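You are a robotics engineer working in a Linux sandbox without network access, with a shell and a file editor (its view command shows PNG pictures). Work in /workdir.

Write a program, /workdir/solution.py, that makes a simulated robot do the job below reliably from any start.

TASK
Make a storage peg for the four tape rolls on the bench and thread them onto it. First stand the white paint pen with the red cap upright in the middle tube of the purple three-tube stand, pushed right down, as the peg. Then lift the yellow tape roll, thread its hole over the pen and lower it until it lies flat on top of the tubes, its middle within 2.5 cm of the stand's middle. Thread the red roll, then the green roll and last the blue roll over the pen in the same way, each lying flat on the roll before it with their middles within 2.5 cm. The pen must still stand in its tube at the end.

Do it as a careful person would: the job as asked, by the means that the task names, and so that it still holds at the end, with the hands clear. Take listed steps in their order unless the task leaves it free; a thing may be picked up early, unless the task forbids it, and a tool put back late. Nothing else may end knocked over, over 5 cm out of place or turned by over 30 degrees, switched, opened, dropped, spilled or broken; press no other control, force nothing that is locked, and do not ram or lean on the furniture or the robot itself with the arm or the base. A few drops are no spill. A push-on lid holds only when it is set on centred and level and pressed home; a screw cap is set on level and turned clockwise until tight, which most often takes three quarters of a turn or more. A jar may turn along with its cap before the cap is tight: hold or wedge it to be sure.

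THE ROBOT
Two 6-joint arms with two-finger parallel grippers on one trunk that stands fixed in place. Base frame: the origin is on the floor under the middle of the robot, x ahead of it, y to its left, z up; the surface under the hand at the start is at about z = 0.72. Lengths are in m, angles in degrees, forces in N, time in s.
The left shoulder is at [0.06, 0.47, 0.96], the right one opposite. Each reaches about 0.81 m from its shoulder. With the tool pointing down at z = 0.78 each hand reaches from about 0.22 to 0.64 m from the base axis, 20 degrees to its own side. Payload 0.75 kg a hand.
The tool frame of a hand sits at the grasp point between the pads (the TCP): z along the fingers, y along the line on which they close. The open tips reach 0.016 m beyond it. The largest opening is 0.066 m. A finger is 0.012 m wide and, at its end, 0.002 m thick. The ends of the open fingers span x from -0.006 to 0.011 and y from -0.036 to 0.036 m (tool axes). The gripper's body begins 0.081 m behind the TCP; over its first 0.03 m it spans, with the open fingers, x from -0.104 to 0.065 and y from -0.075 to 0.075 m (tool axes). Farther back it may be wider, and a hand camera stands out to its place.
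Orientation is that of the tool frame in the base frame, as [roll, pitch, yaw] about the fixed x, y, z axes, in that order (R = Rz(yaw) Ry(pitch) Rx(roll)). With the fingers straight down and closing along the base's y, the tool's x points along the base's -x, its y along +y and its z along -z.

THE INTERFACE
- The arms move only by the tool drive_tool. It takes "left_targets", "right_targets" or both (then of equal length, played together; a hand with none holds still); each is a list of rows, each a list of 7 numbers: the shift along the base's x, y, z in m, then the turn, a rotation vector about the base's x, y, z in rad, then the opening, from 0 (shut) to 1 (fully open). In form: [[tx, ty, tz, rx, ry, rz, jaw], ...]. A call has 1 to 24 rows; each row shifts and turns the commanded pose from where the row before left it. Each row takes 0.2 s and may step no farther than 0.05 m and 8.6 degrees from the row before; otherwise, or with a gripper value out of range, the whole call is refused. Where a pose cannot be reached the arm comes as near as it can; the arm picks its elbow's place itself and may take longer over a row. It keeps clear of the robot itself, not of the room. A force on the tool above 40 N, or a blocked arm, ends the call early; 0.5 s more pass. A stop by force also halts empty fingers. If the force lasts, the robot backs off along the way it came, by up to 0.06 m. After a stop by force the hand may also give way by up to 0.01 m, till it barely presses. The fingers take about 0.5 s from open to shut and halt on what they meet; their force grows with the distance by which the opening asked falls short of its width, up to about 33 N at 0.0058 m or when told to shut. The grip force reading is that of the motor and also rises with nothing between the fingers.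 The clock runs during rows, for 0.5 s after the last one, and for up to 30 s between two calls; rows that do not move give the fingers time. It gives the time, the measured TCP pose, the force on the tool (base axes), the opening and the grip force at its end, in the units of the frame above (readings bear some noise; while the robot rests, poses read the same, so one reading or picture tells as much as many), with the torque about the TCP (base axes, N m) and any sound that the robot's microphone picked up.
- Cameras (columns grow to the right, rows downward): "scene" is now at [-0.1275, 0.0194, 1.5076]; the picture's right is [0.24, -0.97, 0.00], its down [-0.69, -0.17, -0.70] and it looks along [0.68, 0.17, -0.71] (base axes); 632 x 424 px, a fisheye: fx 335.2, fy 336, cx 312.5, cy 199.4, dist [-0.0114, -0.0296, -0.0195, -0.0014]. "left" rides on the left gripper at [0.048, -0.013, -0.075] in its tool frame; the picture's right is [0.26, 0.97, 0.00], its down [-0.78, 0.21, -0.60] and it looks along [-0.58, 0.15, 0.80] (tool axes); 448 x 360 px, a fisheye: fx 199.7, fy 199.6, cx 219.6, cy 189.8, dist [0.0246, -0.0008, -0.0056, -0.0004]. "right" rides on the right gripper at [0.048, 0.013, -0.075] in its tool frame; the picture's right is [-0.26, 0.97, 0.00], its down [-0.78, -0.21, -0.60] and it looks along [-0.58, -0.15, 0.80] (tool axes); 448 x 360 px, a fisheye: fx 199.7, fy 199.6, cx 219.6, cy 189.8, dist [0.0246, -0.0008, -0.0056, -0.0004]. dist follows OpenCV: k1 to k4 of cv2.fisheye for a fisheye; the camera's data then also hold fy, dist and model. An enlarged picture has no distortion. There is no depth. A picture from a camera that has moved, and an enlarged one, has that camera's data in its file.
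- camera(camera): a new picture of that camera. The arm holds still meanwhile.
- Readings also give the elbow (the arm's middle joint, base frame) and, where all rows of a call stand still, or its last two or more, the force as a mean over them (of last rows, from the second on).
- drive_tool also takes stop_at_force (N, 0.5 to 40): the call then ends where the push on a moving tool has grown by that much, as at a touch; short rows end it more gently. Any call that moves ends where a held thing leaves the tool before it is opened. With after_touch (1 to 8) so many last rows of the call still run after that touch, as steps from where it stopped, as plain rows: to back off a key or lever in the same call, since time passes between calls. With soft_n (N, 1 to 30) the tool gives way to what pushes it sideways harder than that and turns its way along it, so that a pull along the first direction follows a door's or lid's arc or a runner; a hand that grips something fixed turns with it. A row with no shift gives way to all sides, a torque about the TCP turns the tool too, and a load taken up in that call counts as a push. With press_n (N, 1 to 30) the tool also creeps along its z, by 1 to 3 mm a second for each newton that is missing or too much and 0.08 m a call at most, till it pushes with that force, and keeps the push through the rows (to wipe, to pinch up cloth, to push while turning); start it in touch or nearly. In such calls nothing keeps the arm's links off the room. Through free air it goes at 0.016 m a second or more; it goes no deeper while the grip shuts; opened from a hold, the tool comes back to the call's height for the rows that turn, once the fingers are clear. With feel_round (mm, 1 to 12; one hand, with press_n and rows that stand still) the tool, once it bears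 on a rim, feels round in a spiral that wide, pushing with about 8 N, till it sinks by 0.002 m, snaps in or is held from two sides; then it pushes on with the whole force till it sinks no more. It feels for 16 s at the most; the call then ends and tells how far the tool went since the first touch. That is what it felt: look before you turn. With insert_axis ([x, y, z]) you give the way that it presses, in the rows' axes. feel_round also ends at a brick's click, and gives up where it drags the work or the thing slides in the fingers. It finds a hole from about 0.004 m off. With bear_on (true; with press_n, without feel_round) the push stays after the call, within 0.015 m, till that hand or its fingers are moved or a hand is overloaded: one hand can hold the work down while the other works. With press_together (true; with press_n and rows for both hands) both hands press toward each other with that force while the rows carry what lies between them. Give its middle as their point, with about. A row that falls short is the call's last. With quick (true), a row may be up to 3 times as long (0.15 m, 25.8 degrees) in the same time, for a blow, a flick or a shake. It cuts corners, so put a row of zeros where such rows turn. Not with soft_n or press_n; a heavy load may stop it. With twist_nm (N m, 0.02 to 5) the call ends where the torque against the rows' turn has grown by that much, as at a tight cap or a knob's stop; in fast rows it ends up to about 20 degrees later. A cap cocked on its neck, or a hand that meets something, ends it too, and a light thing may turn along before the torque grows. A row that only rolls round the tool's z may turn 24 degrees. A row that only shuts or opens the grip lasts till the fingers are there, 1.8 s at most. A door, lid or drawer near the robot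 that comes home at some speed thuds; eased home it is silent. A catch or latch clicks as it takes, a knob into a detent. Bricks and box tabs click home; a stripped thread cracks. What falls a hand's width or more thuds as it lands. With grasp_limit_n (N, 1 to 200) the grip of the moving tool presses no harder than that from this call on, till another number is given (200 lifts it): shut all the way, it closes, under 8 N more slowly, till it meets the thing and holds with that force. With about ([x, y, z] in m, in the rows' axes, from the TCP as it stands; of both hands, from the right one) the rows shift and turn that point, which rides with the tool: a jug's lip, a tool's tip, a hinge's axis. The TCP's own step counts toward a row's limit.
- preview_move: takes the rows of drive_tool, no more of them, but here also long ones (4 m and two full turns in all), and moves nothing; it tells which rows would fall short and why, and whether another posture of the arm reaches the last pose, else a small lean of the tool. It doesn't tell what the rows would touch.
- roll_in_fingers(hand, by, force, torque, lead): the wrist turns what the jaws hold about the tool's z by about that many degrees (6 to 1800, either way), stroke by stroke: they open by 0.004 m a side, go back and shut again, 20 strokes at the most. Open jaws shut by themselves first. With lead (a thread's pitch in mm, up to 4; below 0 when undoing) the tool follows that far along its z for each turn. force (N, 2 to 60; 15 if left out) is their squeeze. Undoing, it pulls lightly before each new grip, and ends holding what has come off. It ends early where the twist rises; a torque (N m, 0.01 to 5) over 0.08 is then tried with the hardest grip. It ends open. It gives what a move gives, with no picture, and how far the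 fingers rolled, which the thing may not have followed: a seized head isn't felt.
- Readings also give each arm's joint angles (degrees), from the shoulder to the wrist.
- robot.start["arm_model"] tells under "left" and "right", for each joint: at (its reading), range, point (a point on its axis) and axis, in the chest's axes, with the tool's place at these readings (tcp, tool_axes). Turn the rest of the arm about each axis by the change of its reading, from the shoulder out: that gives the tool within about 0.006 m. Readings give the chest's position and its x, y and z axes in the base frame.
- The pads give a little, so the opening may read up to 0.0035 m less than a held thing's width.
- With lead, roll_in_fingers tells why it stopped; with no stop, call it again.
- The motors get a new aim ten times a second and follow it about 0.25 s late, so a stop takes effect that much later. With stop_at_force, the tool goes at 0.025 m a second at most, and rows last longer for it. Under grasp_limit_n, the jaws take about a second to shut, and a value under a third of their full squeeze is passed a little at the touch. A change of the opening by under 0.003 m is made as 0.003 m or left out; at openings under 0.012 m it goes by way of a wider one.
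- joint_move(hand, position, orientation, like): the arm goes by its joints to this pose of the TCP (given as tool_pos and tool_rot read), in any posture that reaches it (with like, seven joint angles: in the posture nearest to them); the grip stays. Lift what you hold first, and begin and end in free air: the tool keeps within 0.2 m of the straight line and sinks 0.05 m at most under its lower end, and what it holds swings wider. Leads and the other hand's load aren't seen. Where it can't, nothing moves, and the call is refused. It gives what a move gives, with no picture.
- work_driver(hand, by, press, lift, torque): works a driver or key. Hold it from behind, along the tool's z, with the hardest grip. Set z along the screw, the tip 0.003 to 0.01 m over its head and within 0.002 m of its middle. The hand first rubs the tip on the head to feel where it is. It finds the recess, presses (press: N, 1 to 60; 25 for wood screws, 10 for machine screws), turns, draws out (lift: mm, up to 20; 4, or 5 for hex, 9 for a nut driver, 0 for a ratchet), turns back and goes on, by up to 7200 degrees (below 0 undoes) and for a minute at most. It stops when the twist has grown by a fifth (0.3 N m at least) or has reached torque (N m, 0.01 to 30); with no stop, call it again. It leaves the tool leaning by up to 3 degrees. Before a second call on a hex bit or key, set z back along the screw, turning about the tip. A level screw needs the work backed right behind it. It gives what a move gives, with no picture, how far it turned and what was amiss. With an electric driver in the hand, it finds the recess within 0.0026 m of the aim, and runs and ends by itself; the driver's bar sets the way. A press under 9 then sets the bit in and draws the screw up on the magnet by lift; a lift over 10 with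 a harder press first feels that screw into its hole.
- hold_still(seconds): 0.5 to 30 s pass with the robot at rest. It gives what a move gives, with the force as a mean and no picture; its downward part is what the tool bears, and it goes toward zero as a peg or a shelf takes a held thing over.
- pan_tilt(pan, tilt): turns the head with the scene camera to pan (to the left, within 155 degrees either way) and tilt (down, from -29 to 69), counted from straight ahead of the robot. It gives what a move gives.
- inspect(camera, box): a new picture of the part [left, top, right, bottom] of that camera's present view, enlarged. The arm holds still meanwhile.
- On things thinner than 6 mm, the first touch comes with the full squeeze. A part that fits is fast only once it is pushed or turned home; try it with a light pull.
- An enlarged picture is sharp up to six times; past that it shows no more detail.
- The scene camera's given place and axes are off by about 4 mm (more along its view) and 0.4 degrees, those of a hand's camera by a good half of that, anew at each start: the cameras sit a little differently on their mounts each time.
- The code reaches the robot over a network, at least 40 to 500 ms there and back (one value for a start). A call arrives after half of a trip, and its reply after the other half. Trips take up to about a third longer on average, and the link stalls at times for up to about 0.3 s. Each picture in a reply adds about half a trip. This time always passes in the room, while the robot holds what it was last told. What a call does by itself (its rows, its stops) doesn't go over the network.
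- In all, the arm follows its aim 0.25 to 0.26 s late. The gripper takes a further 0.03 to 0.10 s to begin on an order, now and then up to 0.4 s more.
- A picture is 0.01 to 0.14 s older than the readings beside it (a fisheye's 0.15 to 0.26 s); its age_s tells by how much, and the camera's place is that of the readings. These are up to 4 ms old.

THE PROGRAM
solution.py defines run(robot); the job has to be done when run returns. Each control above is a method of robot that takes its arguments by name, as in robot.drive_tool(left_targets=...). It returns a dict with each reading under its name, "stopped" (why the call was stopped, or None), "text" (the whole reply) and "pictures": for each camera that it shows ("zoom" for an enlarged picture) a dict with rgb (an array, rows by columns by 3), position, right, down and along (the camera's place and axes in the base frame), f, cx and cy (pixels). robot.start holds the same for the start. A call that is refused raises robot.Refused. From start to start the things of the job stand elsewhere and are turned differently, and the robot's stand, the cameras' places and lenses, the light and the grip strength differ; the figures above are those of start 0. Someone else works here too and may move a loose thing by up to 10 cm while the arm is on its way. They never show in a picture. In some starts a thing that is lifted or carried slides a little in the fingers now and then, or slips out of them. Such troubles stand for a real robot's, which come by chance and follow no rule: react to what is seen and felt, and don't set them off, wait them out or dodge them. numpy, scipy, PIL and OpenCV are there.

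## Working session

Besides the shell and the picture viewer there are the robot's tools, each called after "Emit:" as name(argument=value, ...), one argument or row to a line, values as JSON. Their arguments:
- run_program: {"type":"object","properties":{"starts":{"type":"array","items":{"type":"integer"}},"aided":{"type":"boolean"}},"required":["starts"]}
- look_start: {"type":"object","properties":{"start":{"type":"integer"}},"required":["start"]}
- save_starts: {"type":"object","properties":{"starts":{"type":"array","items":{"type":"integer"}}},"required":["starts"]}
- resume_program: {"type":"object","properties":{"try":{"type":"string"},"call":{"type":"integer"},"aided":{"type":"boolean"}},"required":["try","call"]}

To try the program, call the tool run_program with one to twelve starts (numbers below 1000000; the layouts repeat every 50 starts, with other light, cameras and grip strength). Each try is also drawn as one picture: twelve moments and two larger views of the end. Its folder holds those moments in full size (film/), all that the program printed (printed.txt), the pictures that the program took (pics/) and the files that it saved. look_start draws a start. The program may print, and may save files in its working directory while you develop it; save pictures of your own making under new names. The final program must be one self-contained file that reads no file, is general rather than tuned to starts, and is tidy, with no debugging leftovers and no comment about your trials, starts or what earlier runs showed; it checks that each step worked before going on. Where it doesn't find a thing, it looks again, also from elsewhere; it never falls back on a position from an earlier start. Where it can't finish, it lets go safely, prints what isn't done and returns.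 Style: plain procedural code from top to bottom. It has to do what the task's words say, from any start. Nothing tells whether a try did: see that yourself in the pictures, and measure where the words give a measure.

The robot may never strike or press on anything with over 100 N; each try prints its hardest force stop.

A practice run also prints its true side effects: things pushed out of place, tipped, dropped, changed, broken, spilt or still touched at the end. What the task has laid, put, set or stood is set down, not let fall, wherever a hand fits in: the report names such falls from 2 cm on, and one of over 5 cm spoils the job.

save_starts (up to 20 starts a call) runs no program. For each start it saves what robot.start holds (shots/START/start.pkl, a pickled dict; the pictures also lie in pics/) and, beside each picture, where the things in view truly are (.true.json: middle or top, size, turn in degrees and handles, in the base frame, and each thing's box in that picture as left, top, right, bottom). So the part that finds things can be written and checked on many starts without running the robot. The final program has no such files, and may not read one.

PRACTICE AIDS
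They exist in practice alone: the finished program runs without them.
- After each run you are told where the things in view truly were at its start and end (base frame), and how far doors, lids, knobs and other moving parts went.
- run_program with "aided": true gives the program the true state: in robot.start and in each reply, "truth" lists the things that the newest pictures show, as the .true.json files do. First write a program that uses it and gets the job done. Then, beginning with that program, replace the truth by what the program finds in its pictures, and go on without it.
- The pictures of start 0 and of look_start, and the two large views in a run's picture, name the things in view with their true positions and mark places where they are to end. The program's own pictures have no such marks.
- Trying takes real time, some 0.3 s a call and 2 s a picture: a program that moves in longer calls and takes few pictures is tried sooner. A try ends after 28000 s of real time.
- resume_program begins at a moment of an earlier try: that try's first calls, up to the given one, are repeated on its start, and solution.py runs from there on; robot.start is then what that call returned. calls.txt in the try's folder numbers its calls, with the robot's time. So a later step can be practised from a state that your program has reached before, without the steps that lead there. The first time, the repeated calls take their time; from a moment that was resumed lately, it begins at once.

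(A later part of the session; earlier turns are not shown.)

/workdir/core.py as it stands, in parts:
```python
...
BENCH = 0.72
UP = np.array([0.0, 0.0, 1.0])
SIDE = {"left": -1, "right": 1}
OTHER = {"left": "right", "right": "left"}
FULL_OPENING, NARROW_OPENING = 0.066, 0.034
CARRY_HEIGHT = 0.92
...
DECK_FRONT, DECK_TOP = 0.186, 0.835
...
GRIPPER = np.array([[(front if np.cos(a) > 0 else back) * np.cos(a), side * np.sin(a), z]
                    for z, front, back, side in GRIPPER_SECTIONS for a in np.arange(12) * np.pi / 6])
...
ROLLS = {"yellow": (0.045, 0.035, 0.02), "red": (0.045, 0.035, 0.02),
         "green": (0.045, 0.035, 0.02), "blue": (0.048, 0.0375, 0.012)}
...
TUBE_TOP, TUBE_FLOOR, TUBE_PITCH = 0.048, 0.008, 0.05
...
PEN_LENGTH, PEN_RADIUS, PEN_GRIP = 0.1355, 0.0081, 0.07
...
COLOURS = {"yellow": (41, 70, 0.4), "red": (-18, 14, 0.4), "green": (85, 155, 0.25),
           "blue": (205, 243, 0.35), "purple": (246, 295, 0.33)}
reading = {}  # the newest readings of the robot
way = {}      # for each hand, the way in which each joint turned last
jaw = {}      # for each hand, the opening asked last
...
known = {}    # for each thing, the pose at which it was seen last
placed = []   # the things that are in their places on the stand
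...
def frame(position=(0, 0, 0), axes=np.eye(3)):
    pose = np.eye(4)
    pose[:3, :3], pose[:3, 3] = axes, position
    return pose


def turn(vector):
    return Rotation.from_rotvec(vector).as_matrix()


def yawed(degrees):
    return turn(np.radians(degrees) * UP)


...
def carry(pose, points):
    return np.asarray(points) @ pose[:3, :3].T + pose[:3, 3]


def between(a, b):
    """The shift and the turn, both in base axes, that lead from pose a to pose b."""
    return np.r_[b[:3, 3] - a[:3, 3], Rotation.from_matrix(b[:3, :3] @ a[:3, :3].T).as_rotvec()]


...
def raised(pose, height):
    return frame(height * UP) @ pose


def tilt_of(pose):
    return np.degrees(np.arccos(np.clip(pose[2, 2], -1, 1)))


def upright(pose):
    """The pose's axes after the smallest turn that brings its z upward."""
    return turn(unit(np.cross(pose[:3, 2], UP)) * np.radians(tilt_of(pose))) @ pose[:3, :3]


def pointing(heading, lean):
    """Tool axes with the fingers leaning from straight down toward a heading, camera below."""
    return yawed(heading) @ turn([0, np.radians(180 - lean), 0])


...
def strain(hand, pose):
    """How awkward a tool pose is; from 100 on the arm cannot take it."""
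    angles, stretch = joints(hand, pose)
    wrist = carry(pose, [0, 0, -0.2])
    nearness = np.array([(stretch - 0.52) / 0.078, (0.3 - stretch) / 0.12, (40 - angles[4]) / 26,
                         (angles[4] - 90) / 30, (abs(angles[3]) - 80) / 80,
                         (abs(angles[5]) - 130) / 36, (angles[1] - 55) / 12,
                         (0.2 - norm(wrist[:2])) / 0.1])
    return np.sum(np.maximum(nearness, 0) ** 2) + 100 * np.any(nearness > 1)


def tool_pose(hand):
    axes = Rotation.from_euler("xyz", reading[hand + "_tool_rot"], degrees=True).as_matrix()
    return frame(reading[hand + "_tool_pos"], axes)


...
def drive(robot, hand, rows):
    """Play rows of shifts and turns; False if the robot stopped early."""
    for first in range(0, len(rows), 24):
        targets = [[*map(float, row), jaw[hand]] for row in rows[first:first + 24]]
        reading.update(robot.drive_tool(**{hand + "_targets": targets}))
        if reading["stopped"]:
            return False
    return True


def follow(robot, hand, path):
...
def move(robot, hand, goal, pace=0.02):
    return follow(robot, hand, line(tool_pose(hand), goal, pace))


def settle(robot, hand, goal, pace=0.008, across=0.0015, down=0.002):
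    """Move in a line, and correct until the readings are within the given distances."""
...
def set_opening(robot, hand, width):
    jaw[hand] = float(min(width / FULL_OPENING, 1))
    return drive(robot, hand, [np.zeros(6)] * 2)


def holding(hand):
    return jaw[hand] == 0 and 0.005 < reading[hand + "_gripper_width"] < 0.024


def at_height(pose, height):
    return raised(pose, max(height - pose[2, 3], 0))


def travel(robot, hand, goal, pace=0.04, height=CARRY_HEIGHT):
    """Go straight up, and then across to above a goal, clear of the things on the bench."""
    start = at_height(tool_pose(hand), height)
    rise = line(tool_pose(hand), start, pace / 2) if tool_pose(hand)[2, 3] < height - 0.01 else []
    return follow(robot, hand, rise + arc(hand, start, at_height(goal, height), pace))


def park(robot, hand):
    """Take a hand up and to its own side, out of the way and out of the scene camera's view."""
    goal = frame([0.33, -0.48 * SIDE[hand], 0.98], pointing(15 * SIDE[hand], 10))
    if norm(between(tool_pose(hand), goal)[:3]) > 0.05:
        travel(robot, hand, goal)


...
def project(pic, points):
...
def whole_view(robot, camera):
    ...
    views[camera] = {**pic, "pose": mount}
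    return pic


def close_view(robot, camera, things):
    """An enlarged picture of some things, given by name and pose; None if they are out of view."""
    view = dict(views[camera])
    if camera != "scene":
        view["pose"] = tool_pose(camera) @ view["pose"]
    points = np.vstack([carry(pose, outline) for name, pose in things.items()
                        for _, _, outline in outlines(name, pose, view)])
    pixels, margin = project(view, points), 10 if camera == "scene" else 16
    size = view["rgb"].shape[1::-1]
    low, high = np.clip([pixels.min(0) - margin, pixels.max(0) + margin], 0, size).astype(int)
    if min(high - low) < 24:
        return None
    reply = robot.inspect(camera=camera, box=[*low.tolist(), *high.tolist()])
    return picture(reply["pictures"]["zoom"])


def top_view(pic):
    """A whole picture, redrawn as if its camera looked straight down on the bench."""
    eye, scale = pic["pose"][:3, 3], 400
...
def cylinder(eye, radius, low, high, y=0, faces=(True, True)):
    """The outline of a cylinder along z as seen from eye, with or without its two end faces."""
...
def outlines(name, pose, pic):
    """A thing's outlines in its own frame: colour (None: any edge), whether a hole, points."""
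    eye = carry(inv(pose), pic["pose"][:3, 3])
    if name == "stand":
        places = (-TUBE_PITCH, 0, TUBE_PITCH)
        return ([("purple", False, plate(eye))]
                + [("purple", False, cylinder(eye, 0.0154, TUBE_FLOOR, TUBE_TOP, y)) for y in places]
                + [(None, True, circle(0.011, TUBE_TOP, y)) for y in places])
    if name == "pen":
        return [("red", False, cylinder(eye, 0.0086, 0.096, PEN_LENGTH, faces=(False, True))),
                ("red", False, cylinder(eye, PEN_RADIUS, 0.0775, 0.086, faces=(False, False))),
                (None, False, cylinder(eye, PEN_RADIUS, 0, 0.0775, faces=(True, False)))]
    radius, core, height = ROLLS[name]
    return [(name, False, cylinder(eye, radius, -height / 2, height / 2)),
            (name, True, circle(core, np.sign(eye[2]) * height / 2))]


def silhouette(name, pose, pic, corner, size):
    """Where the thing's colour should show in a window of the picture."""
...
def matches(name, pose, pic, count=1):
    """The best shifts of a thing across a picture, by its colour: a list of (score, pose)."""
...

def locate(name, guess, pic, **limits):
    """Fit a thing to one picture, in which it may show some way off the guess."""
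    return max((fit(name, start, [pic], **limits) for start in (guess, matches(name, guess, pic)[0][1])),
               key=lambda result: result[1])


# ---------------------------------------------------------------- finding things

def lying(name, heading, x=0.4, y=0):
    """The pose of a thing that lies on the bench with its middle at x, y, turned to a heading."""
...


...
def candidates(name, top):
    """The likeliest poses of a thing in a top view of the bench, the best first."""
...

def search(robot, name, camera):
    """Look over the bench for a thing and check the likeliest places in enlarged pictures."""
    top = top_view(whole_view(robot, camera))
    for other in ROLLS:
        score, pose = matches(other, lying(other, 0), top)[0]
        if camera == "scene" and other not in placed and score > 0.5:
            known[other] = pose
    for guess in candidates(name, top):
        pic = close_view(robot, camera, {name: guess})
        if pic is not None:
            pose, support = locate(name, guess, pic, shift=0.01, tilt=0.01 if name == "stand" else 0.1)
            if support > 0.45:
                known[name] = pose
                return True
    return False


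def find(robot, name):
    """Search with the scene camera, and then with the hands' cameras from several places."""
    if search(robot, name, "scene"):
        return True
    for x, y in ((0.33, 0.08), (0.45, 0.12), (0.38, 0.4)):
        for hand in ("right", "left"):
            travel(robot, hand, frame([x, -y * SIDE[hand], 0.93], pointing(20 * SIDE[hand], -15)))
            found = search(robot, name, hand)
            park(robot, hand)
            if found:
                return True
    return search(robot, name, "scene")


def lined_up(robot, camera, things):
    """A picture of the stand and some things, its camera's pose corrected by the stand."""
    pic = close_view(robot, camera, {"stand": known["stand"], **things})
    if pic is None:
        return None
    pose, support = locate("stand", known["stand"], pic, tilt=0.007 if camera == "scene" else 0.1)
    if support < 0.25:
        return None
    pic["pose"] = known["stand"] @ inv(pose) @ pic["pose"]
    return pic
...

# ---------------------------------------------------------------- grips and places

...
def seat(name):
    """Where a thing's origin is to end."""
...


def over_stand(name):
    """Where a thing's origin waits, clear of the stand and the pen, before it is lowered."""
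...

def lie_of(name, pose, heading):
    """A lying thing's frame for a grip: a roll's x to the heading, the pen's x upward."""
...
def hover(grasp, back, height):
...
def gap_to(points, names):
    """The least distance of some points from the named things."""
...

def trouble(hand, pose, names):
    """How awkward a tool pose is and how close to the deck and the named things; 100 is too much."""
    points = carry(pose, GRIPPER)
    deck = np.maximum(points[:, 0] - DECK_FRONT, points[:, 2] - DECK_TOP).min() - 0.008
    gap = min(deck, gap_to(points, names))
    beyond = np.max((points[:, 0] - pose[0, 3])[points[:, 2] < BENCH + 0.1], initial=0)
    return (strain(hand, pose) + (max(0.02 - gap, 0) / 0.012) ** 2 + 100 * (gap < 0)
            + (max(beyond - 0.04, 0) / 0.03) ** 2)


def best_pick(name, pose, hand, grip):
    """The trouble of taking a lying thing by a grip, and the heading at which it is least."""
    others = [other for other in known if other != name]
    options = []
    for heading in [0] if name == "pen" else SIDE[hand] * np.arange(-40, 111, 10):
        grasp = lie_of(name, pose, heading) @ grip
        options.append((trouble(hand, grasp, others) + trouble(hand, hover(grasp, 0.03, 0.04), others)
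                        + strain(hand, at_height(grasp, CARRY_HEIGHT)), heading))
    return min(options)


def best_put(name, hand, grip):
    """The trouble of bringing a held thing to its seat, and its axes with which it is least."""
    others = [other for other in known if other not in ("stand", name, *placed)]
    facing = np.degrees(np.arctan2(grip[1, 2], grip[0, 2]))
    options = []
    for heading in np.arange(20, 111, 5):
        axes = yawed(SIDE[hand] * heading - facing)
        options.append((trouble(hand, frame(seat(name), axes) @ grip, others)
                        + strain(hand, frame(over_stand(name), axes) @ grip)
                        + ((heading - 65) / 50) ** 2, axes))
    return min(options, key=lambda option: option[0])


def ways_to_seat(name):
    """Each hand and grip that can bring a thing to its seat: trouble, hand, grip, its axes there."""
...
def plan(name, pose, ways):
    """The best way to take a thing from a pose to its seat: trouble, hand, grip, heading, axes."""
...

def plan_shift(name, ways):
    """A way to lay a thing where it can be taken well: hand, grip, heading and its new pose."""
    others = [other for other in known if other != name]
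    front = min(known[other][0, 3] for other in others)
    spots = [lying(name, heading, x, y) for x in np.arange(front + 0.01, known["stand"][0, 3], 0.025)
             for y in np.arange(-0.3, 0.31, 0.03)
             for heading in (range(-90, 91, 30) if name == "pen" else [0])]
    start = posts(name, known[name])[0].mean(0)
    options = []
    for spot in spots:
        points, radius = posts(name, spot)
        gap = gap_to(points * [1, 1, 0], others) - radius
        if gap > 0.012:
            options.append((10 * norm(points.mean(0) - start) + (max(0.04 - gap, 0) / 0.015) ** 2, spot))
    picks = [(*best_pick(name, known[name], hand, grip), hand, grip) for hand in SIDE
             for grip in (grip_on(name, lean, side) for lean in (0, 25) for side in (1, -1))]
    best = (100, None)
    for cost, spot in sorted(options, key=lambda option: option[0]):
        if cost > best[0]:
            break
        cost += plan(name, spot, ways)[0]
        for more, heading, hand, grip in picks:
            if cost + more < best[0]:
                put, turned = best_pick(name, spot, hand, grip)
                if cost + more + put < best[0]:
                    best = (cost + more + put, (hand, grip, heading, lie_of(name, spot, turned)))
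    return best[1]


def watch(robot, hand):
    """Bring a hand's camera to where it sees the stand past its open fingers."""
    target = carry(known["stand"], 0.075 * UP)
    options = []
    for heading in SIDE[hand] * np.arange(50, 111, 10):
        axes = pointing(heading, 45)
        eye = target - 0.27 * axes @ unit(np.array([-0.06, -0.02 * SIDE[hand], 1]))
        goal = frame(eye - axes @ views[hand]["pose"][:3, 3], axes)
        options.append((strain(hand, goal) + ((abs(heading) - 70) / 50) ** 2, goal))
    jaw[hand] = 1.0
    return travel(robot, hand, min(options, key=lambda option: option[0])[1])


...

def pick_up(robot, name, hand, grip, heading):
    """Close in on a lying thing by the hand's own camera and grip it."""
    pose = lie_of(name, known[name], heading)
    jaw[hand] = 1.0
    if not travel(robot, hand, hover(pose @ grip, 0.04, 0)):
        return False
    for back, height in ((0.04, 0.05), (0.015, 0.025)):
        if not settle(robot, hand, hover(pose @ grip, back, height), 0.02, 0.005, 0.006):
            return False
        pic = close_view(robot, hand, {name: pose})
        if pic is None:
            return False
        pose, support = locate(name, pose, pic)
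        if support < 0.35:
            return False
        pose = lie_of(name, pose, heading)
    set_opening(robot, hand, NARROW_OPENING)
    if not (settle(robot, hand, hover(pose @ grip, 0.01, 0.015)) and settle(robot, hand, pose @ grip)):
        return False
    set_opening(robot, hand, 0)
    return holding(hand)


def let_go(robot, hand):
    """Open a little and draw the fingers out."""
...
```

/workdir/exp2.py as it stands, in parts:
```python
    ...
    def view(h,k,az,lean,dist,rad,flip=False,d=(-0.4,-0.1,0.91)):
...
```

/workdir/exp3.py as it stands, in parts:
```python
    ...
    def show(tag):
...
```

View /workdir/m.png

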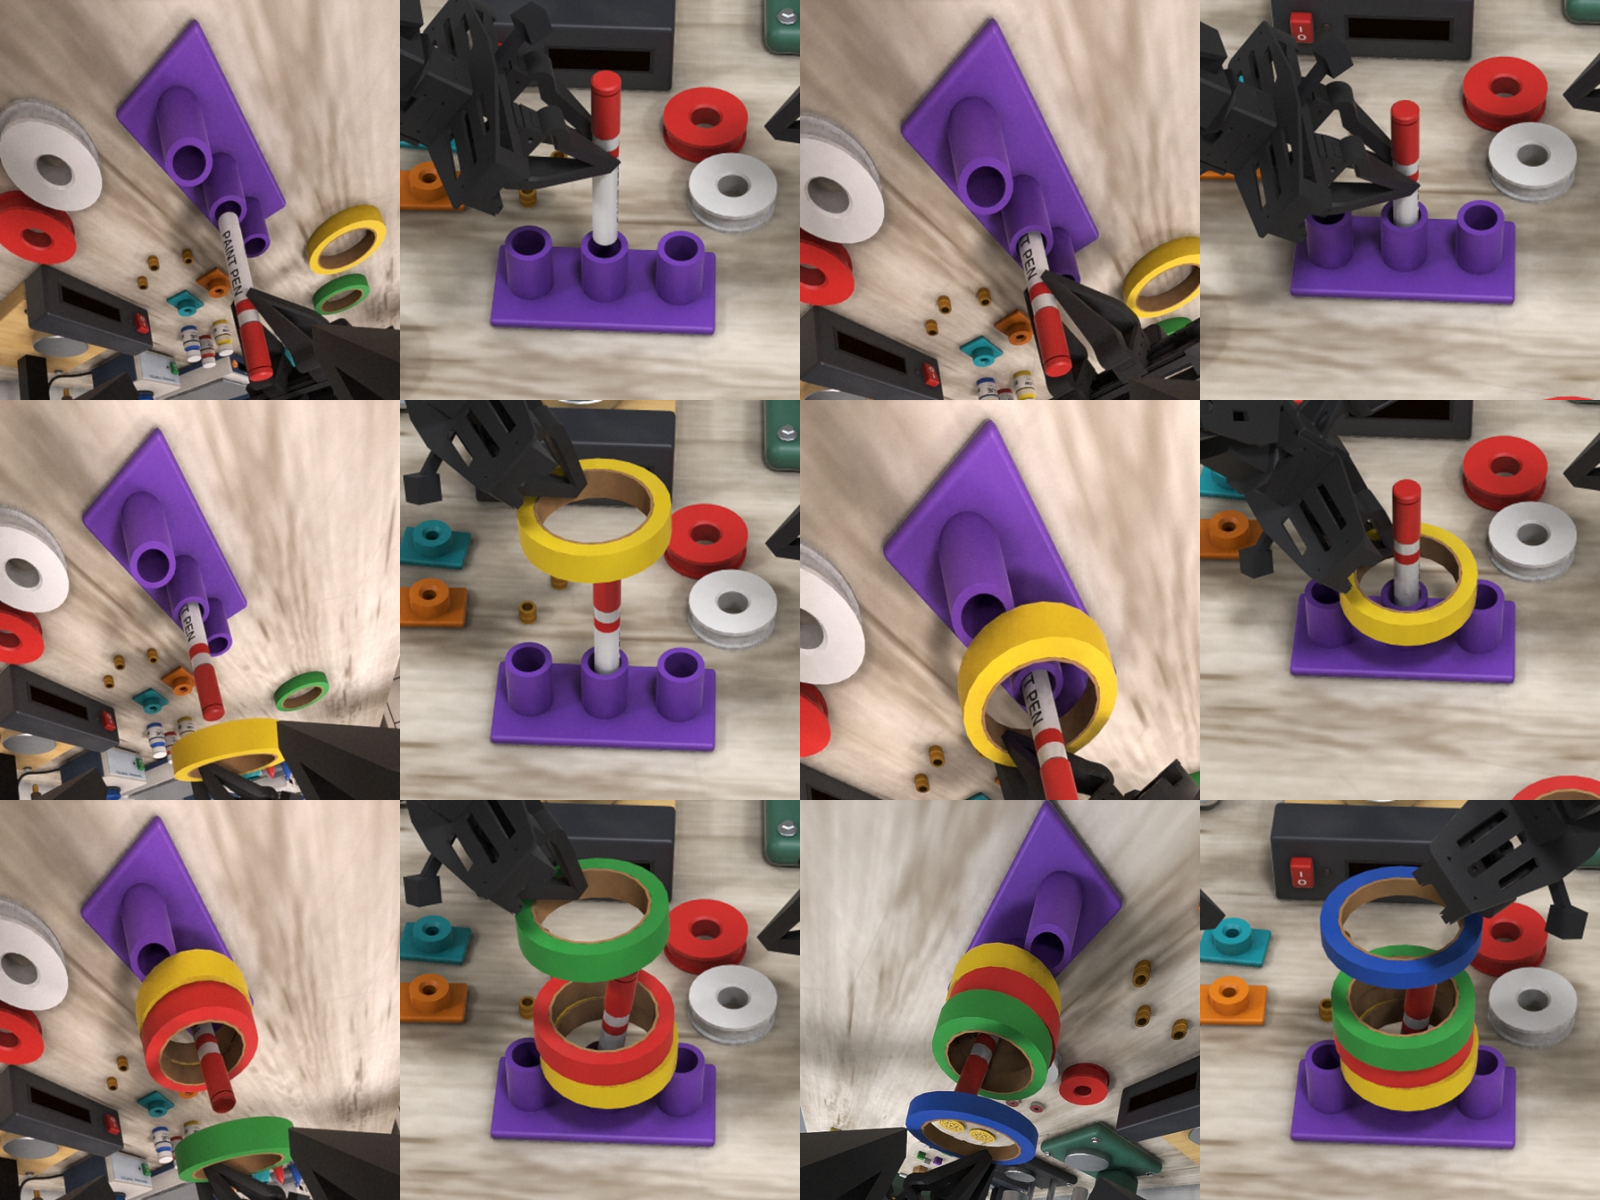

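```bash
cd /workdir && cp core.py core_v1.py && python3 - <<'E'
s=open('core.py').read()
def rep(a,b,n=1):
    global s
    assert s.count(a)>=1,a
    s=s.replace(a,b)
rep('''    return np.sum(np.maximum(nearness, 0) ** 2) + 100 * np.any(nearness > 1)
''','''    effort = (stretch / 0.6) ** 2 + (angles[3] / 150) ** 2
    return effort + np.sum(np.maximum(nearness, 0) ** 2) + 100 * np.any(nearness > 1)
''')
rep('''        reading.update(robot.drive_tool(**{hand + "_targets": targets}))
        if reading["stopped"]:
''','''        try:
            reading.update(robot.drive_tool(**{hand + "_targets": targets}))
        except robot.Refused:
            return False
        if reading["stopped"]:
''')
rep('''def close_view(robot, camera, things):''','''def close_view(robot, camera, things, margin=14):''')
rep('''    pixels, margin = project(view, points), 10 if camera == "scene" else 16
    size = view["rgb"].shape[1::-1]
''','''    pixels, size = project(view, points), view["rgb"].shape[1::-1]
''')
rep('''    reply = robot.inspect(camera=camera, box=[*low.tolist(), *high.tolist()])
    return picture(reply["pictures"]["zoom"])
''','''    try:
        reply = robot.inspect(camera=camera, box=[*low.tolist(), *high.tolist()])
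    except robot.Refused:
        return None
    return picture(reply["pictures"]["zoom"])
''')
rep('''    if name == "pen":
        return [("red", False, cylinder(eye, 0.0086, 0.096, PEN_LENGTH, faces=(False, True))),
                ("red", False, cylinder(eye, PEN_RADIUS, 0.0775, 0.086, faces=(False, False))),
                (None, False, cylinder(eye, PEN_RADIUS, 0, 0.0775, faces=(True, False)))]
''','''    if name in ("pen", "cap"):
        cap = ("red", False, cylinder(eye, 0.0086, 0.096, PEN_LENGTH, faces=(False, True)))
        band = ("red", False, cylinder(eye, PEN_RADIUS, 0.0775, 0.086, faces=(False, False)))
        barrel = (None, False, cylinder(eye, PEN_RADIUS, 0, 0.0775, faces=(True, False)))
        return [cap] if name == "cap" else [cap, band, barrel]
''')
a=s.index('def locate('); b=s.index('# ---------------------------------------------------------------- finding things')
s=s[:a]+'''def locate(name, guess, pics, least, **limits):
    """A thing's pose in pictures that may show it some way off a guess; None if it is not there.

    Least is the share of its outlines that has to show.
    """
    pics = [pic for pic in pics if pic is not None]
    if not pics:
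        return None
    starts = [guess] + [matches(name, guess, pic)[0][1] for pic in pics]
    pose, share = max((fit(name, start, pics, **limits) for start in starts), key=lambda r: r[1])
    return pose if share >= least else None


'''+s[b:]
a=s.index('def search('); b=s.index('# ---------------------------------------------------------------- grips and places')
s=s[:a]+'''def search(robot, name, camera):
    """Look over the bench for a thing and check the likeliest places in enlarged pictures."""
    top = top_view(whole_view(robot, camera))
    for other in ROLLS:
        score, pose = matches(other, lying(other, 0), top)[0]
        if camera == "scene" and other not in (name, *known) and score > 0.5:
            known[other] = pose
    for guess in candidates(name, top):
        pose = locate(name, guess, [close_view(robot, camera, {name: guess})], 0.45,
                      shift=0.01, tilt=0.01 if name == "stand" else 0.1)
        if pose is not None:
            known[name] = pose
            return True
    return False


def find(robot, name):
    """Search with the scene camera, and then with the hands' cameras from several places."""
    if search(robot, name, "scene"):
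        return True
    for x, y, lean in ((0.3, 0.1, -25), (0.42, 0.15, 0), (0.36, 0.42, -10)):
        for hand in ("right", "left"):
            jaw[hand] = 1.0
            travel(robot, hand, frame([x, -y * SIDE[hand], 0.93], pointing(20 * SIDE[hand], lean)))
            found = search(robot, name, hand)
            park(robot, hand)
            if found:
                return True
    return search(robot, name, "scene")


def stand_views(robot, hand, things):
    """Pictures of the stand and some things by the scene camera and a hand's camera.

    The stand's pose is taken anew from the first, and the hand camera's pose from the stand.
    """
    scene = close_view(robot, "scene", {"stand": known["stand"], **things})
    stand = locate("stand", known["stand"], [scene], 0.3, tilt=0.003)
    if stand is not None:
        known["stand"] = stand
    elif not search(robot, "stand", "scene"):
        return []
    side = close_view(robot, hand, {"stand": known["stand"], **things})
    stand = locate("stand", known["stand"], [side], 0.25)
    if stand is None:
        return [scene]
    return [scene, {**side, "pose": known["stand"] @ inv(stand) @ side["pose"]}]


'''+s[b:]
rep('''    if name == "pen":
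        axes = turn([0, np.pi / 2, 0]) @ pointing(0, lean) @ yawed(90 - 90 * side)
        tip = np.array([0.0005 - PEN_RADIUS, 0, PEN_GRIP])
        return frame(tip - axes @ [0.006 * side, 0, 0.016], axes)
    radius, core, height = ROLLS[name]
    axes = pointing(0, lean)
    tip = np.array([0.2 * height * np.tan(np.radians(lean)), side * (radius + core - 0.005) / 2,
                    0.002 - height / 2])
    return frame(tip - axes @ [0.006, 0, 0.016], axes)
''','''    if name == "pen":
        axes = turn([0, np.pi / 2, 0]) @ pointing(0, lean) @ yawed(90 - 90 * side)
        tip = np.array([0.0005 - PEN_RADIUS, 0, PEN_GRIP])
        return frame(tip - axes @ [0.006 * side * np.sign(lean), 0, 0.016], axes)
    radius, core, height = ROLLS[name]
    axes = pointing(0, lean)
    tip = np.array([0.2 * height * np.tan(np.radians(lean)), side * (radius + core - 0.005) / 2,
                    0.002 - height / 2])
    return frame(tip - axes @ [0.006 * np.sign(lean), 0, 0.016], axes)
''')
a=s.index('def trouble('); b=s.index('def best_put(')
s=s[:a]+'''def trouble(hand, pose, names):
    """How awkward a tool pose is and how close to the deck and the named things; 100 is too much."""
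    points = carry(pose, GRIPPER)
    deck = np.maximum(points[:, 0] - DECK_FRONT, points[:, 2] - DECK_TOP).min() - 0.008
    gap = min(deck, gap_to(points, names))
    beyond = np.max((points[:, 0] - pose[0, 3])[points[:, 2] < BENCH + 0.1], initial=0)
    return (strain(hand, pose) + (max(0.02 - gap, 0) / 0.012) ** 2 + 15 * (gap < 0)
            + 100 * (deck < 0) + (max(beyond - 0.04, 0) / 0.03) ** 2)


def on_stand(name, pose):
    """Whether a thing is in the middle tube or round the pen, however well it sits."""
    return norm((pose[:3, 3] - seat(name))[:2]) < 0.03 and pose[2, 3] > seat(name)[2] - 0.006


def best_pick(name, pose, hand, grip):
    """The trouble of taking a lying thing by a grip, and the heading at which it is least."""
    beneath = ("stand", *placed) if on_stand(name, pose) else ()
    others = [other for other in known if other not in (name, *beneath)]
    options = []
    for heading in [0] if name == "pen" else SIDE[hand] * np.arange(-40, 111, 10):
        grasp = lie_of(name, pose, heading) @ grip
        options.append((trouble(hand, grasp, others) + trouble(hand, hover(grasp, 0.03, 0.04), others)
                        + strain(hand, at_height(grasp, CARRY_HEIGHT)), heading))
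    return min(options)


'''+s[b:]
rep('''def plan_shift(name, ways):
    """A way to lay a thing where it can be taken well: hand, grip, heading and its new pose."""''','''def plan_shift(name, ways, limit):
    """A way to lay a thing where it can be taken well: hand, grip, heading and its new pose.

    None if all the ways are more trouble than the limit.
    """''')
rep("for lean in (0, 25) for side in (1, -1))]\n    best = (100, None)","for lean in (-15, 20) for side in (1, -1))]\n    best = (limit, None)")
rep('''    jaw[hand] = 1.0
    return travel(robot, hand, min(options, key=lambda option: option[0])[1])
''','''    goal = min(options, key=lambda option: option[0])[1]
    jaw[hand] = 1.0
    if norm(between(tool_pose(hand), goal)[:3]) > 0.03:
        travel(robot, hand, goal)
''')
a=s.index('def pick_up(')
s=s[:a]+'''def let_go(robot, hand, opening):
    """Open the fingers and draw them up and out."""
    set_opening(robot, hand, opening)
    move(robot, hand, hover(tool_pose(hand), 0.015, 0.045), 0.008)


def pick_up(robot, name, hand, grip, heading):
    """Close in on a lying thing by the hand's own camera and grip it."""
    pose = lie_of(name, known.pop(name), heading)
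    jaw[hand] = 1.0
    if not travel(robot, hand, hover(pose @ grip, 0.04, 0)):
        return False
    for back, height, margin in ((0.04, 0.05, 45), (0.015, 0.025, 18)):
        if not settle(robot, hand, hover(pose @ grip, back, height), 0.02, 0.005, 0.006):
            return False
        pose = locate(name, pose, [close_view(robot, hand, {name: pose}, margin)], 0.45)
        if pose is None:
            return False
        pose = lie_of(name, pose, heading)
        if trouble(hand, pose @ grip, ()) >= 100:
            known[name] = pose
            return False
    set_opening(robot, hand, NARROW_OPENING)
    if settle(robot, hand, hover(pose @ grip, 0.01, 0.015)) and settle(robot, hand, pose @ grip):
        set_opening(robot, hand, 0)
    if not holding(hand):
        let_go(robot, hand, NARROW_OPENING)
    return holding(hand)


def lay_down(robot, hand, goal, height):
    """Carry a held thing at a height to a tool pose at which it rests on the bench, and let go."""
    if travel(robot, hand, goal, 0.025, height) and settle(robot, hand, raised(goal, 0.02), 0.015):
        move(robot, hand, raised(goal, -0.005), 0.005)
    let_go(robot, hand, NARROW_OPENING)


def shift_over(robot, name, hand, grip, heading, spot):
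    """Lay a thing at another spot on the bench."""
    if pick_up(robot, name, hand, grip, heading):
        goal = spot @ grip
        lay_down(robot, hand, raised(goal, min(tool_pose(hand)[2, 3] - goal[2, 3], 0.012)),
                 CARRY_HEIGHT if placed else BENCH + 0.1)


def next_place(name, place):
    """Where the origin of a held thing may go next on the way from a place down to its seat."""
    goal = seat(name)
    height, miss = place[2] - goal[2], norm((place - goal)[:2])
    if name == "pen":
        mouth = TUBE_TOP - TUBE_FLOOR
        if height < mouth - 0.005 and miss < 0.008:
            return goal - 0.003 * UP
        if miss < 0.0015 and mouth + 0.001 < height < mouth + 0.012:
            return goal + (mouth - 0.014) * UP
        return goal + (mouth + (0.006 if miss < 0.006 else 0.018)) * UP
    top = carry(known["pen"], PEN_LENGTH * UP)
    if place[2] > top[2] and norm((place - top)[:2]) > 0.007:
        return top + 0.035 * UP
    return goal + (-0.002 if miss < 0.003 and height < 0.015 else 0.008) * UP


def lower(robot, name, hand, grip):
    """Steer a held thing down onto its seat, measuring it before each move."""
    for _ in range(14):
        watch(robot, OTHER[hand])
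        guess = tool_pose(hand) @ inv(grip)
        pose = locate(name, guess, stand_views(robot, OTHER[hand], {name: guess}), 0.3, tilt=0.2)
        if pose is None or not holding(hand):
            return False
        grip = inv(pose) @ tool_pose(hand)
        offset = pose[:3, 3] - seat(name)
        if offset[2] < 0.002 and norm(offset[:2]) < 0.005:
            return True
        place = next_place(name, pose[:3, 3])
        goal = frame(place, upright(pose)) @ grip
        if trouble(hand, goal, ()) >= 100:
            return False
        if not (settle if place[2] > seat(name)[2] else move)(robot, hand, goal, 0.007):
            return False
    return False


def bring(robot, name, hand, grip, axes):
    """Carry a held thing to its seat and let go of it there; failing that, put it back."""
    source, goal = tool_pose(hand), frame(over_stand(name), axes) @ grip
    if travel(robot, hand, goal, 0.025, goal[2, 3]) and lower(robot, name, hand, grip):
        let_go(robot, hand, NARROW_OPENING if name == "pen" else reading[hand + "_gripper_width"] + 0.011)
        return True
    if holding(hand):
        lay_down(robot, hand, source, CARRY_HEIGHT)
    return False


def sits_well(robot, name, hand):
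    """Look with a hand's camera and the scene camera whether a thing is in its place."""
    watch(robot, hand)
    pics = stand_views(robot, hand, {name: frame(seat(name)), "cap": frame(seat("pen"))})
    pose = locate(name, frame(seat(name)), pics, 0.45, tilt=0.2)
    if pose is None or not on_stand(name, pose):
        return False
    known[name] = pose
    if name != "pen":
        cap = locate("cap", known["pen"], pics, 0.2, tilt=0.05)
        if cap is not None and on_stand("pen", cap):
            known["pen"] = cap
    offset = pose[:3, 3] - seat(name)
    return (abs(offset[2]) < 0.004 and norm(offset[:2]) < 0.012
            and tilt_of(pose) < (11 if name == "pen" else 4))


def put_in_place(robot, name):
    """Take a thing to its seat, and try again until it is seen to sit well there."""
    known.pop(name, None)
    for _ in range(8):
        if not (find(robot, "stand") and (name in known or find(robot, name))):
            return False
        ways = ways_to_seat(name)
        cost, hand, grip, heading, axes = plan(name, known[name], ways)
        shift = plan_shift(name, ways, min(cost, 100)) if cost > 15 else None
        done = False
        if shift is not None:
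            shift_over(robot, name, *shift)
        elif cost < 100 and pick_up(robot, name, hand, grip, heading):
            set_down = bring(robot, name, hand, grip, axes)
            park(robot, hand)
            done = sits_well(robot, name, OTHER[hand]) and (set_down or name == "pen")
        for hand in SIDE:
            park(robot, hand)
        if done:
            return True
    return False


def run(robot):
    reading.update(robot.start)
    for hand in SIDE:
        way[hand], jaw[hand] = np.zeros(6), 1.0
        whole_view(robot, hand)
        park(robot, hand)
    reading.update(robot.pan_tilt(pan=3, tilt=54))
    for name in ("pen", *ROLLS):
        if not put_in_place(robot, name):
            print("Not done:", name)
            return
        placed.append(name)
    print("Done.")
'''
open('core.py','w').write(s)
E
cat > dbg.py <<'E'


# ======== practice-only logging ========
import pickle as _pk, time as _time
np.set_printoptions(precision=1, suppress=True, linewidth=200)
_LOG=[]; _T={'truth':None,'n':0,'fits':[],'ev':[]}
def _truth(name):
    T=_T['truth'] or []
    if name in('pen','cap'):
        c=[t for t in T if t['name']=='paint pen cap' and abs(t['centre'][1])<0.5]; b=[t for t in T if t['name']=='paint pen' and abs(t['centre'][1])<0.5]
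        return [(t['centre'],t['tilt']) for t in b+c]
    if name=='stand': return [t['top'] for t in T if 'well' in t['name']]
    return [(t['centre'],t['tilt']) for t in T if t['name']==('masking tape' if name=='blue' else 'tape roll')]
class _R:
    def __init__(s,r): s._r=r; s.start=r.start; s.Refused=r.Refused
    def __getattr__(s,k):
        f=getattr(s._r,k)
        def g(**kw):
            _T['n']+=1
            try: r=f(**kw)
            except s.Refused as e:
                print('REFUSED',k,e); _T['ev'].append(f'REFUSED#{_T["n"]}'); raise
            if r.get('truth'): _T['truth']=r['truth']
            if k=='drive_tool':
                h='left' if 'left_targets' in kw else 'right'
                print(f"   #{_T['n']} t{r['time_s']} {h[0]} n{len(kw[h+'_targets'])} p{r[h+'_tool_pos']} q{[round(x) for x in r[h+'_joint angles']]} F{r[h+'_contact_force']} w{r[h+'_gripper_width']}"+(f" STOP {r['stopped']}" if r['stopped'] else ''))
                extra=[l for l in r['text'].split('\n') if not l.startswith(('left_','right_','time_s','chest','head')) and 'joints allow' not in l]
                if extra: print('   TEXT',extra); _T['ev'].append(f'TEXT#{_T["n"]}')
                if r['stopped']: _T['ev'].append(f'STOP#{_T["n"]}')
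            return r
        return g
_picture=picture
def picture(data):
    p=_picture(data); p['id']=_T['n']; return p
_SL={}
def _slim(p):
    if p['id'] not in _SL: _SL[p['id']]=cv2.imencode('.png',np.uint8(p['rgb']))[1]
    return {k:(_SL[p['id']] if k=='rgb' else np.copy(v) if k=='pose' else v) for k,v in p.items() if k not in COLOURS}
def _ps(T): return f"{np.round(T[:3,3]*1000,1)} ax{np.round(T[:3,2]*57.3,1)}"
_fit=fit
def fit(name,guess,pics,**kw):
    r=_fit(name,guess,pics,**kw); _T['fits'].append(r); return r
_locate=locate
def locate(name,guess,pics,least,**kw):
    _T['fits']=[]
    r=_locate(name,guess,pics,least,**kw)
    pics=[p for p in pics if p is not None]
    if not _T['fits']:
        print(' locate',name,'no pictures'); return r
    pose,sup=max(_T['fits'],key=lambda f:f[1])
    _LOG.append(dict(name=name,guess=guess,pose=pose,sup=sup,least=least,pics=[_slim(p) for p in pics],kw=kw,truth=_T['truth'],stand=known.get('stand')))
    ids=[p['id'] for p in pics]; bad='' if r is not None else ' REJECTED'
    if r is None: _T['ev'].append(f'rej-{name}#{ids[0]}')
    if name!='stand' and (kw.get('tilt')==0.2 or name=='cap'):
        st=_truth('stand'); tr=_truth(name); n='pen' if name=='cap' else name
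        s=f"MEASURE {ids} {name} sup {sup:.2f}{bad} off {(pose[:3,3]-seat(n))*1000} ax {pose[:2,2]*57.3} dguess {(pose[:3,3]-guess[:3,3])*1000}"
        if st and tr:
            base=np.array(st[0])+[0,0,seat(n)[2]-seat('pen')[2]]
            if n=='pen':
                z=0.0615 if name=='pen' else 0.115; t=tr[0 if name=='pen' else -1]
                s+=f" TRUE {(np.array(t[0])-base)*1000} tilt {t[1]} ERR {(carry(pose,[0,0,z])-seat(n)-np.array(t[0])+base)*1000}"
            else:
                t=min(tr,key=lambda t:norm(np.array(t[0])-base-(pose[:3,3]-seat(name)))); s+=f" tilt {t[1]} ERR {(pose[:3,3]-seat(n)-np.array(t[0])+base)*1000}"
        print(s)
    else: print(f" {ids} locate {name} sup {sup:.2f}{bad} {_ps(pose)} d{between(guess,pose)*[1000,1000,1000,57.3,57.3,57.3]}")
    return r
def _wrap(n):
    f=globals()[n]
    def g(*a,**k):
        args=[x for x in a if isinstance(x,(str,int,float,np.integer))]
        print(f">{n} {args} call {_T['n']}")
        r=f(*a,**k)
        print(f"<{n} {r if not isinstance(r,(tuple,np.ndarray)) else [x if np.ndim(x)==0 else _ps(x) for x in r]}")
        if r is False or n in('shift_over','lay_down'): _T['ev'].append(f"{n}({args[0] if args else ''})#{_T['n']}")
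        return r
    globals()[n]=g
for _n in ('pick_up','lower','put_in_place','find','lay_down','shift_over','plan_shift','sits_well','bring'):
    if _n in globals(): _wrap(_n)
_pick_up=pick_up
def pick_up(robot,name,hand,grip,heading):
    print('GRIP',name,hand,'z',grip[:3,2].round(2).tolist(),'x',grip[:3,0].round(2).tolist(),'heading',heading,'cost',round(best_pick(name,known[name],hand,grip)[0],1))
    return _pick_up(robot,name,hand,grip,heading)
_run=run
def run(robot):
    t0=_time.time()
    try: _run(_R(robot))
    finally:
        _pk.dump(_LOG,open('log.pkl','wb'))
        print('\n'.join(['.'*300]*6))
        print('EVENTS',placed,_T['ev'],'real',round(_time.time()-t0),'cpu',round(_time.process_time()))
E
cat > t9.py <<'E'
import pickle,json,time,core,sys
from core import *
np.set_printoptions(precision=2,suppress=True,linewidth=200)
def layout(s):
    T={}
    for c in ('scene','left','right'):
        for t in json.load(open(f'shots/{s}/pics/000_{c}.true.json'))['things']:
            T[(t['name'],tuple(t.get('centre',t.get('top'))))]=t
    K={}
    d=pickle.load(open(f'shots/{s}/start.pkl','rb'))
    top=top_view(picture(d['pictures']['scene']))
    for (n,c),t in T.items():
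        if n=='paint pen' and abs(c[1])<0.4: K['pen']=lying('pen',0,c[0]-0.006,c[1])
        if 'well' in n: K['stand']=lying('stand',0,c[0],c[1])
    for n in ROLLS: K[n]=matches(n,lying(n,0),top)[0][1]
    return K
if __name__=='__main__':
  for s in map(int,sys.argv[1:]) if sys.argv[1:] else range(40):
    known.clear(); placed.clear(); known.update(layout(s)); out=[]; t0=time.time()
    if 'pen' not in known or 'stand' not in known: print(s,'missing'); continue
    for name in ('pen',*ROLLS):
        ways=ways_to_seat(name); cost,hand,grip,heading,axes=plan(name,known[name],ways)
        o=f"{name} {cost:.0f}"
        if hand: 
            z=(axes@grip[:3,:3])[:,2]; o+=f" {hand[0]} h{heading} put{np.degrees(np.arctan2(z[1],z[0])):.0f}/{np.degrees(np.arccos(-z[2])):.0f}"+(f" side{np.sign(grip[2,0]):.0f}" if name=='pen' else '')
        if cost>15:
            sh=plan_shift(name,ways,min(cost,100))
            if sh is None: o+=' NOSHIFT'
            else:
                c2=plan(name,sh[3],ways)
                o+=f" SHIFT {sh[0]} gz{sh[1][:3,2]} to {sh[3][:2,3]} h{np.degrees(np.arctan2(-sh[3][1,2],-sh[3][0,2])):.0f} then {c2[0]:.0f} {c2[1]}"
        out.append(o); placed.append(name); known[name]=frame(seat(name))
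    print(s,' | '.join(out),f'{time.time()-t0:.0f}s')
E
python3 t9.py
```

```text
0 pen 4 l h0 put-80/50 side1 | yellow 4 l h30 put-65/40 | red 4 l h-20 put-65/40 | green 4 l h40 put-60/40 | blue 4 r h-20 put45/40 0s
1 pen 9 l h0 put-80/60 side1 | yellow 4 l h-80 put-80/40 | red 5 l h-30 put-80/40 | green 3 l h-60 put-75/40 | blue 4 r h-20 put60/40 0s
2 pen 4 l h0 put-80/50 side1 | yellow 4 l h40 put-75/40 | red 5 l h-30 put-75/40 | green 3 l h40 put-75/40 | blue 5 r h-30 put45/40 0s
3 pen 9 l h0 put-80/60 side1 | yellow 5 l h-90 put-75/40 | red 4 l h-20 put-75/40 | green 4 l h40 put-75/40 | blue 5 r h-30 put45/40 0s
4 pen 9 l h0 put-85/60 side1 | yellow 4 l h-80 put-80/40 | red 4 r h0 put80/40 | green 4 l h-60 put-75/40 | blue 3 r h-30 put75/40 0s
5 pen 9 r h0 put85/60 side1 | yellow 5 l h-90 put-80/40 | red 4 r h-20 put70/40 | green 4 l h30 put-75/40 | blue 4 r h-40 put65/40 0s
6 pen 267 r h0 put85/60 side1 SHIFT right gz[-0.97  0.    0.26] to [ 0.37 -0.36] h-60 then 4 right | yellow 5 l h-90 put-75/40 | red 5 r h90 put80/40 | green 4 l h40 put-75/40 | blue 3 r h-30 put80/40 2s
7 pen 9 l h0 put-85/60 side1 | yellow 4 l h10 put-65/40 | red 5 l h-30 put-65/40 | green 4 l h40 put-60/40 | blue 3 r h-40 put75/40 0s
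8 pen 9 l h0 put-80/60 side1 | yellow 5 l h-80 put-75/40 | red 4 l h-30 put-75/40 | green 4 l h-70 put-75/40 | blue 4 r h-20 put65/40 0s
9 pen 4 l h0 put-80/50 side1 | yellow 3 l h40 put-75/40 | red 4 l h-10 put-70/40 | green 3 l h-60 put-70/40 | blue 6 r h-20 put40/45 0s
10 pen 5 l h0 put-75/50 side1 | yellow 5 l h40 put-45/40 | red 4 r h-20 put65/40 | green 5 l h30 put-45/40 | blue 4 r h-40 put60/40 0s
11 pen 26 l h0 put-80/60 side1 NOSHIFT | yellow 5 l h-90 put-80/40 | red 6 l h-90 put-75/40 | green 3 l h40 put-75/40 | blue 4 r h-20 put50/40 2s
12 pen 4 l h0 put-80/50 side1 | yellow 4 l h40 put-65/40 | red 4 r h-20 put55/40 | green 4 l h40 put-60/40 | blue 4 r h-40 put50/40 0s
13 pen 9 r h0 put80/60 side1 | yellow 6 l h-80 put-45/40 | red 3 r h-40 put75/40 | green 4 l h40 put-50/40 | blue 3 r h70 put75/40 0s
14 pen 9 l h0 put-80/60 side1 | yellow 4 l h-80 put-80/40 | red 5 l h-30 put-75/40 | green 3 l h-60 put-75/40 | blue 4 r h-30 put65/40 0s
15 pen 9 l h0 put-80/60 side1 | yellow 4 l h-80 put-80/40 | red 4 l h-20 put-75/40 | green 3 l h40 put-75/40 | blue 4 r h-20 put50/40 0s
16 pen 267 l h0 put-85/60 side1 SHIFT left gz[-0.97  0.    0.26] to [0.42 0.18] h30 then 4 left | yellow 5 l h-90 put-80/40 | red 5 r h90 put80/40 | green 4 l h-70 put-75/40 | blue 3 r h-30 put80/40 2s
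17 pen 4 r h0 put80/50 side1 | yellow 5 l h10 put-55/40 | red 3 r h-30 put70/40 | green 4 l h30 put-55/40 | blue 3 r h-40 put70/40 0s
18 pen 9 l h0 put-80/60 side1 | yellow 4 l h-80 put-75/40 | red 4 l h-20 put-75/40 | green 4 l h-60 put-70/40 | blue 4 r h-20 put50/40 0s
19 pen 9 l h0 put-80/60 side1 | yellow 5 l h-80 put-80/40 | red 4 l h-20 put-80/40 | green 3 l h-50 put-75/40 | blue 4 r h-20 put50/40 0s
20 pen 4 r h0 put80/50 side1 | yellow 6 l h30 put-40/40 | red 3 r h-30 put70/40 | green 6 l h40 put-40/40 | blue 3 r h-30 put70/40 0s
21 pen 9 l h0 put-80/60 side1 | yellow 4 l h-80 put-75/40 | red 4 l h-20 put-75/40 | green 3 l h-60 put-75/40 | blue 4 r h-20 put60/40 0s
22 pen 4 l h0 put-80/50 side1 | yellow 4 l h30 put-65/40 | red 4 r h0 put55/40 | green 4 l h30 put-65/40 | blue 4 r h-30 put50/40 0s
23 pen 4 l h0 put-75/50 side1 | yellow 3 l h40 put-70/40 | red 5 l h-30 put-70/40 | green 3 l h40 put-70/40 | blue 7 r h-30 put40/50 0s
24 pen 5 r h0 put75/50 side1 | yellow 4 l h20 put-65/40 | red 4 r h-20 put55/40 | green 4 l h40 put-60/40 | blue 4 r h-40 put50/40 0s
25 pen 9 r h0 put80/60 side1 | yellow 4 l h20 put-65/40 | red 4 r h80 put80/40 | green 4 l h20 put-65/40 | blue 3 r h70 put75/40 0s
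26 pen 267 r h0 put85/60 side1 SHIFT right gz[-0.97  0.    0.26] to [ 0.3 -0.1] h-90 then 6 left | yellow 5 l h-90 put-75/40 | red 5 r h100 put85/40 | green 4 l h40 put-75/40 | blue 3 r h-20 put80/40 2s
27 pen 9 l h0 put-80/60 side1 | yellow 5 l h-80 put-75/40 | red 4 l h-20 put-75/40 | green 3 l h-50 put-75/40 | blue 4 r h-20 put50/40 0s
28 pen 9 l h0 put-80/60 side1 | yellow 4 l h-80 put-80/40 | red 5 l h-30 put-80/40 | green 3 l h-60 put-80/40 | blue 4 r h-30 put65/40 0s
29 pen 267 l h0 put-85/60 side1 SHIFT left gz[-0.97  0.    0.26] to [0.4  0.21] h30 then 4 left | yellow 5 l h-90 put-85/40 | red 6 r h90 put80/40 | green 3 l h-70 put-85/40 | blue 4 r h-40 put75/40 1s
30 pen 9 l h0 put-80/60 side1 | yellow 4 l h-80 put-80/40 | red 5 l h-40 put-80/40 | green 3 l h-70 put-75/40 | blue 4 r h-40 put60/40 0s
31 pen 9 r h0 put80/60 side1 | yellow 4 l h20 put-70/40 | red 4 r h-20 put65/40 | green 4 l h40 put-65/40 | blue 4 r h-40 put65/40 0s
32 pen 9 l h0 put-80/60 side1 | yellow 4 l h40 put-75/40 | red 5 r h90 put75/40 | green 4 l h40 put-70/40 | blue 4 r h-20 put70/40 0s
33 pen 9 l h0 put-80/60 side1 | yellow 4 l h40 put-80/40 | red 4 l h-20 put-75/40 | green 3 l h-70 put-75/40 | blue 5 r h-20 put45/40 0s
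34 pen 9 l h0 put-80/60 side1 | yellow 4 l h30 put-70/40 | red 4 r h-10 put70/40 | green 4 l h-70 put-70/40 | blue 4 r h-30 put70/40 0s
35 pen 9 l h0 put-85/60 side1 | yellow 4 l h40 put-80/40 | red 5 r h90 put80/40 | green 3 l h-60 put-80/40 | blue 3 r h-30 put75/40 0s
36 pen 9 r h0 put80/60 side1 | yellow 4 l h10 put-70/40 | red 4 r h80 put80/40 | green 4 l h30 put-70/40 | blue 3 r h-40 put75/40 0s
37 pen 4 l h0 put-80/50 side1 | yellow 4 l h30 put-65/40 | red 4 r h-20 put65/40 | green 4 l h40 put-60/40 | blue 4 r h-30 put65/40 0s
38 pen 267 r h0 put85/60 side1 SHIFT right gz[-0.97  0.    0.26] to [ 0.42 -0.15] h-30 then 5 right | yellow 5 l h-90 put-85/40 | red 4 r h80 put85/40 | green 4 l h-70 put-85/40 | blue 4 r h70 put80/40 1s
39 pen 4 l h0 put-80/50 side1 | yellow 3 l h40 put-75/40 | red 5 l h-20 put-75/40 | green 4 l h40 put-75/40 | blue 6 r h-40 put45/45 0s
```

```bash
cd /workdir && python3 - <<'E'
s=open('core.py').read()
def rep(a,b,n=1):
    global s
    assert s.count(a)>=1,a
    s=s.replace(a,b)
rep('''                        + strain(hand, at_height(grasp, CARRY_HEIGHT)), heading))''','''                        + strain(hand, at_height(grasp, CARRY_HEIGHT))
                        + abs(heading - 50 * SIDE[hand]) / 100, heading))''')
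rep('''        if gap > 0.012:''','''        if gap > 0.012 and points[:, 0].max() < known["stand"][0, 3] + 0.02:''')
open('core.py','w').write(s)
E
python3 t9.py 0 6 11 16 23 26 29 38 10 | cut -c1-330; cat core.py dbg.py > solution.py
```

```text
0 pen 5 l h0 put-80/50 side1 | yellow 4 l h20 put-65/40 | red 5 l h-20 put-65/40 | green 4 l h-60 put-60/40 | blue 5 r h-20 put45/40 0s
6 pen 267 r h0 put85/60 side1 SHIFT right gz[-0.97  0.    0.26] to [ 0.37 -0.36] h-60 then 4 right | yellow 6 l h-90 put-75/40 | red 5 r h90 put80/40 | green 4 l h-60 put-75/40 | blue 4 r h-20 put80/40 2s
11 pen 26 l h0 put-80/60 side1 NOSHIFT | yellow 5 l h-80 put-80/40 | red 6 l h-90 put-75/40 | green 4 l h-60 put-75/40 | blue 5 r h-20 put50/40 2s
16 pen 267 l h0 put-85/60 side1 SHIFT left gz[-0.97  0.    0.26] to [0.42 0.18] h30 then 4 left | yellow 6 l h-80 put-80/40 | red 5 r h90 put80/40 | green 4 l h-70 put-75/40 | blue 4 r h70 put80/40 1s
23 pen 4 l h0 put-75/50 side1 | yellow 4 l h-70 put-70/40 | red 5 l h-30 put-70/40 | green 4 l h-50 put-70/40 | blue 8 r h70 put40/50 0s
26 pen 267 r h0 put85/60 side1 SHIFT right gz[-0.97  0.    0.26] to [ 0.3 -0.1] h-90 then 7 left | yellow 6 l h-90 put-75/40 | red 6 r h90 put85/40 | green 4 l h-60 put-75/40 | blue 4 r h-20 put80/40 2s
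29 pen 267 l h0 put-85/60 side1 SHIFT left gz[-0.97  0.    0.26] to [0.4  0.21] h30 then 4 left | yellow 5 l h-90 put-85/40 | red 6 r h90 put80/40 | green 4 l h-70 put-85/40 | blue 4 r h-30 put75/40 1s
38 pen 267 r h0 put85/60 side1 SHIFT right gz[-0.97  0.    0.26] to [ 0.37 -0.12] h-30 then 7 right | yellow 5 l h-90 put-85/40 | red 5 r h80 put85/40 | green 4 l h-70 put-85/40 | blue 4 r h70 put80/40 1s
10 pen 5 l h0 put-75/50 side1 | yellow 5 l h-80 put-45/40 | red 4 r h-10 put65/40 | green 5 l h-60 put-45/40 | blue 4 r h60 put60/40 0s
```

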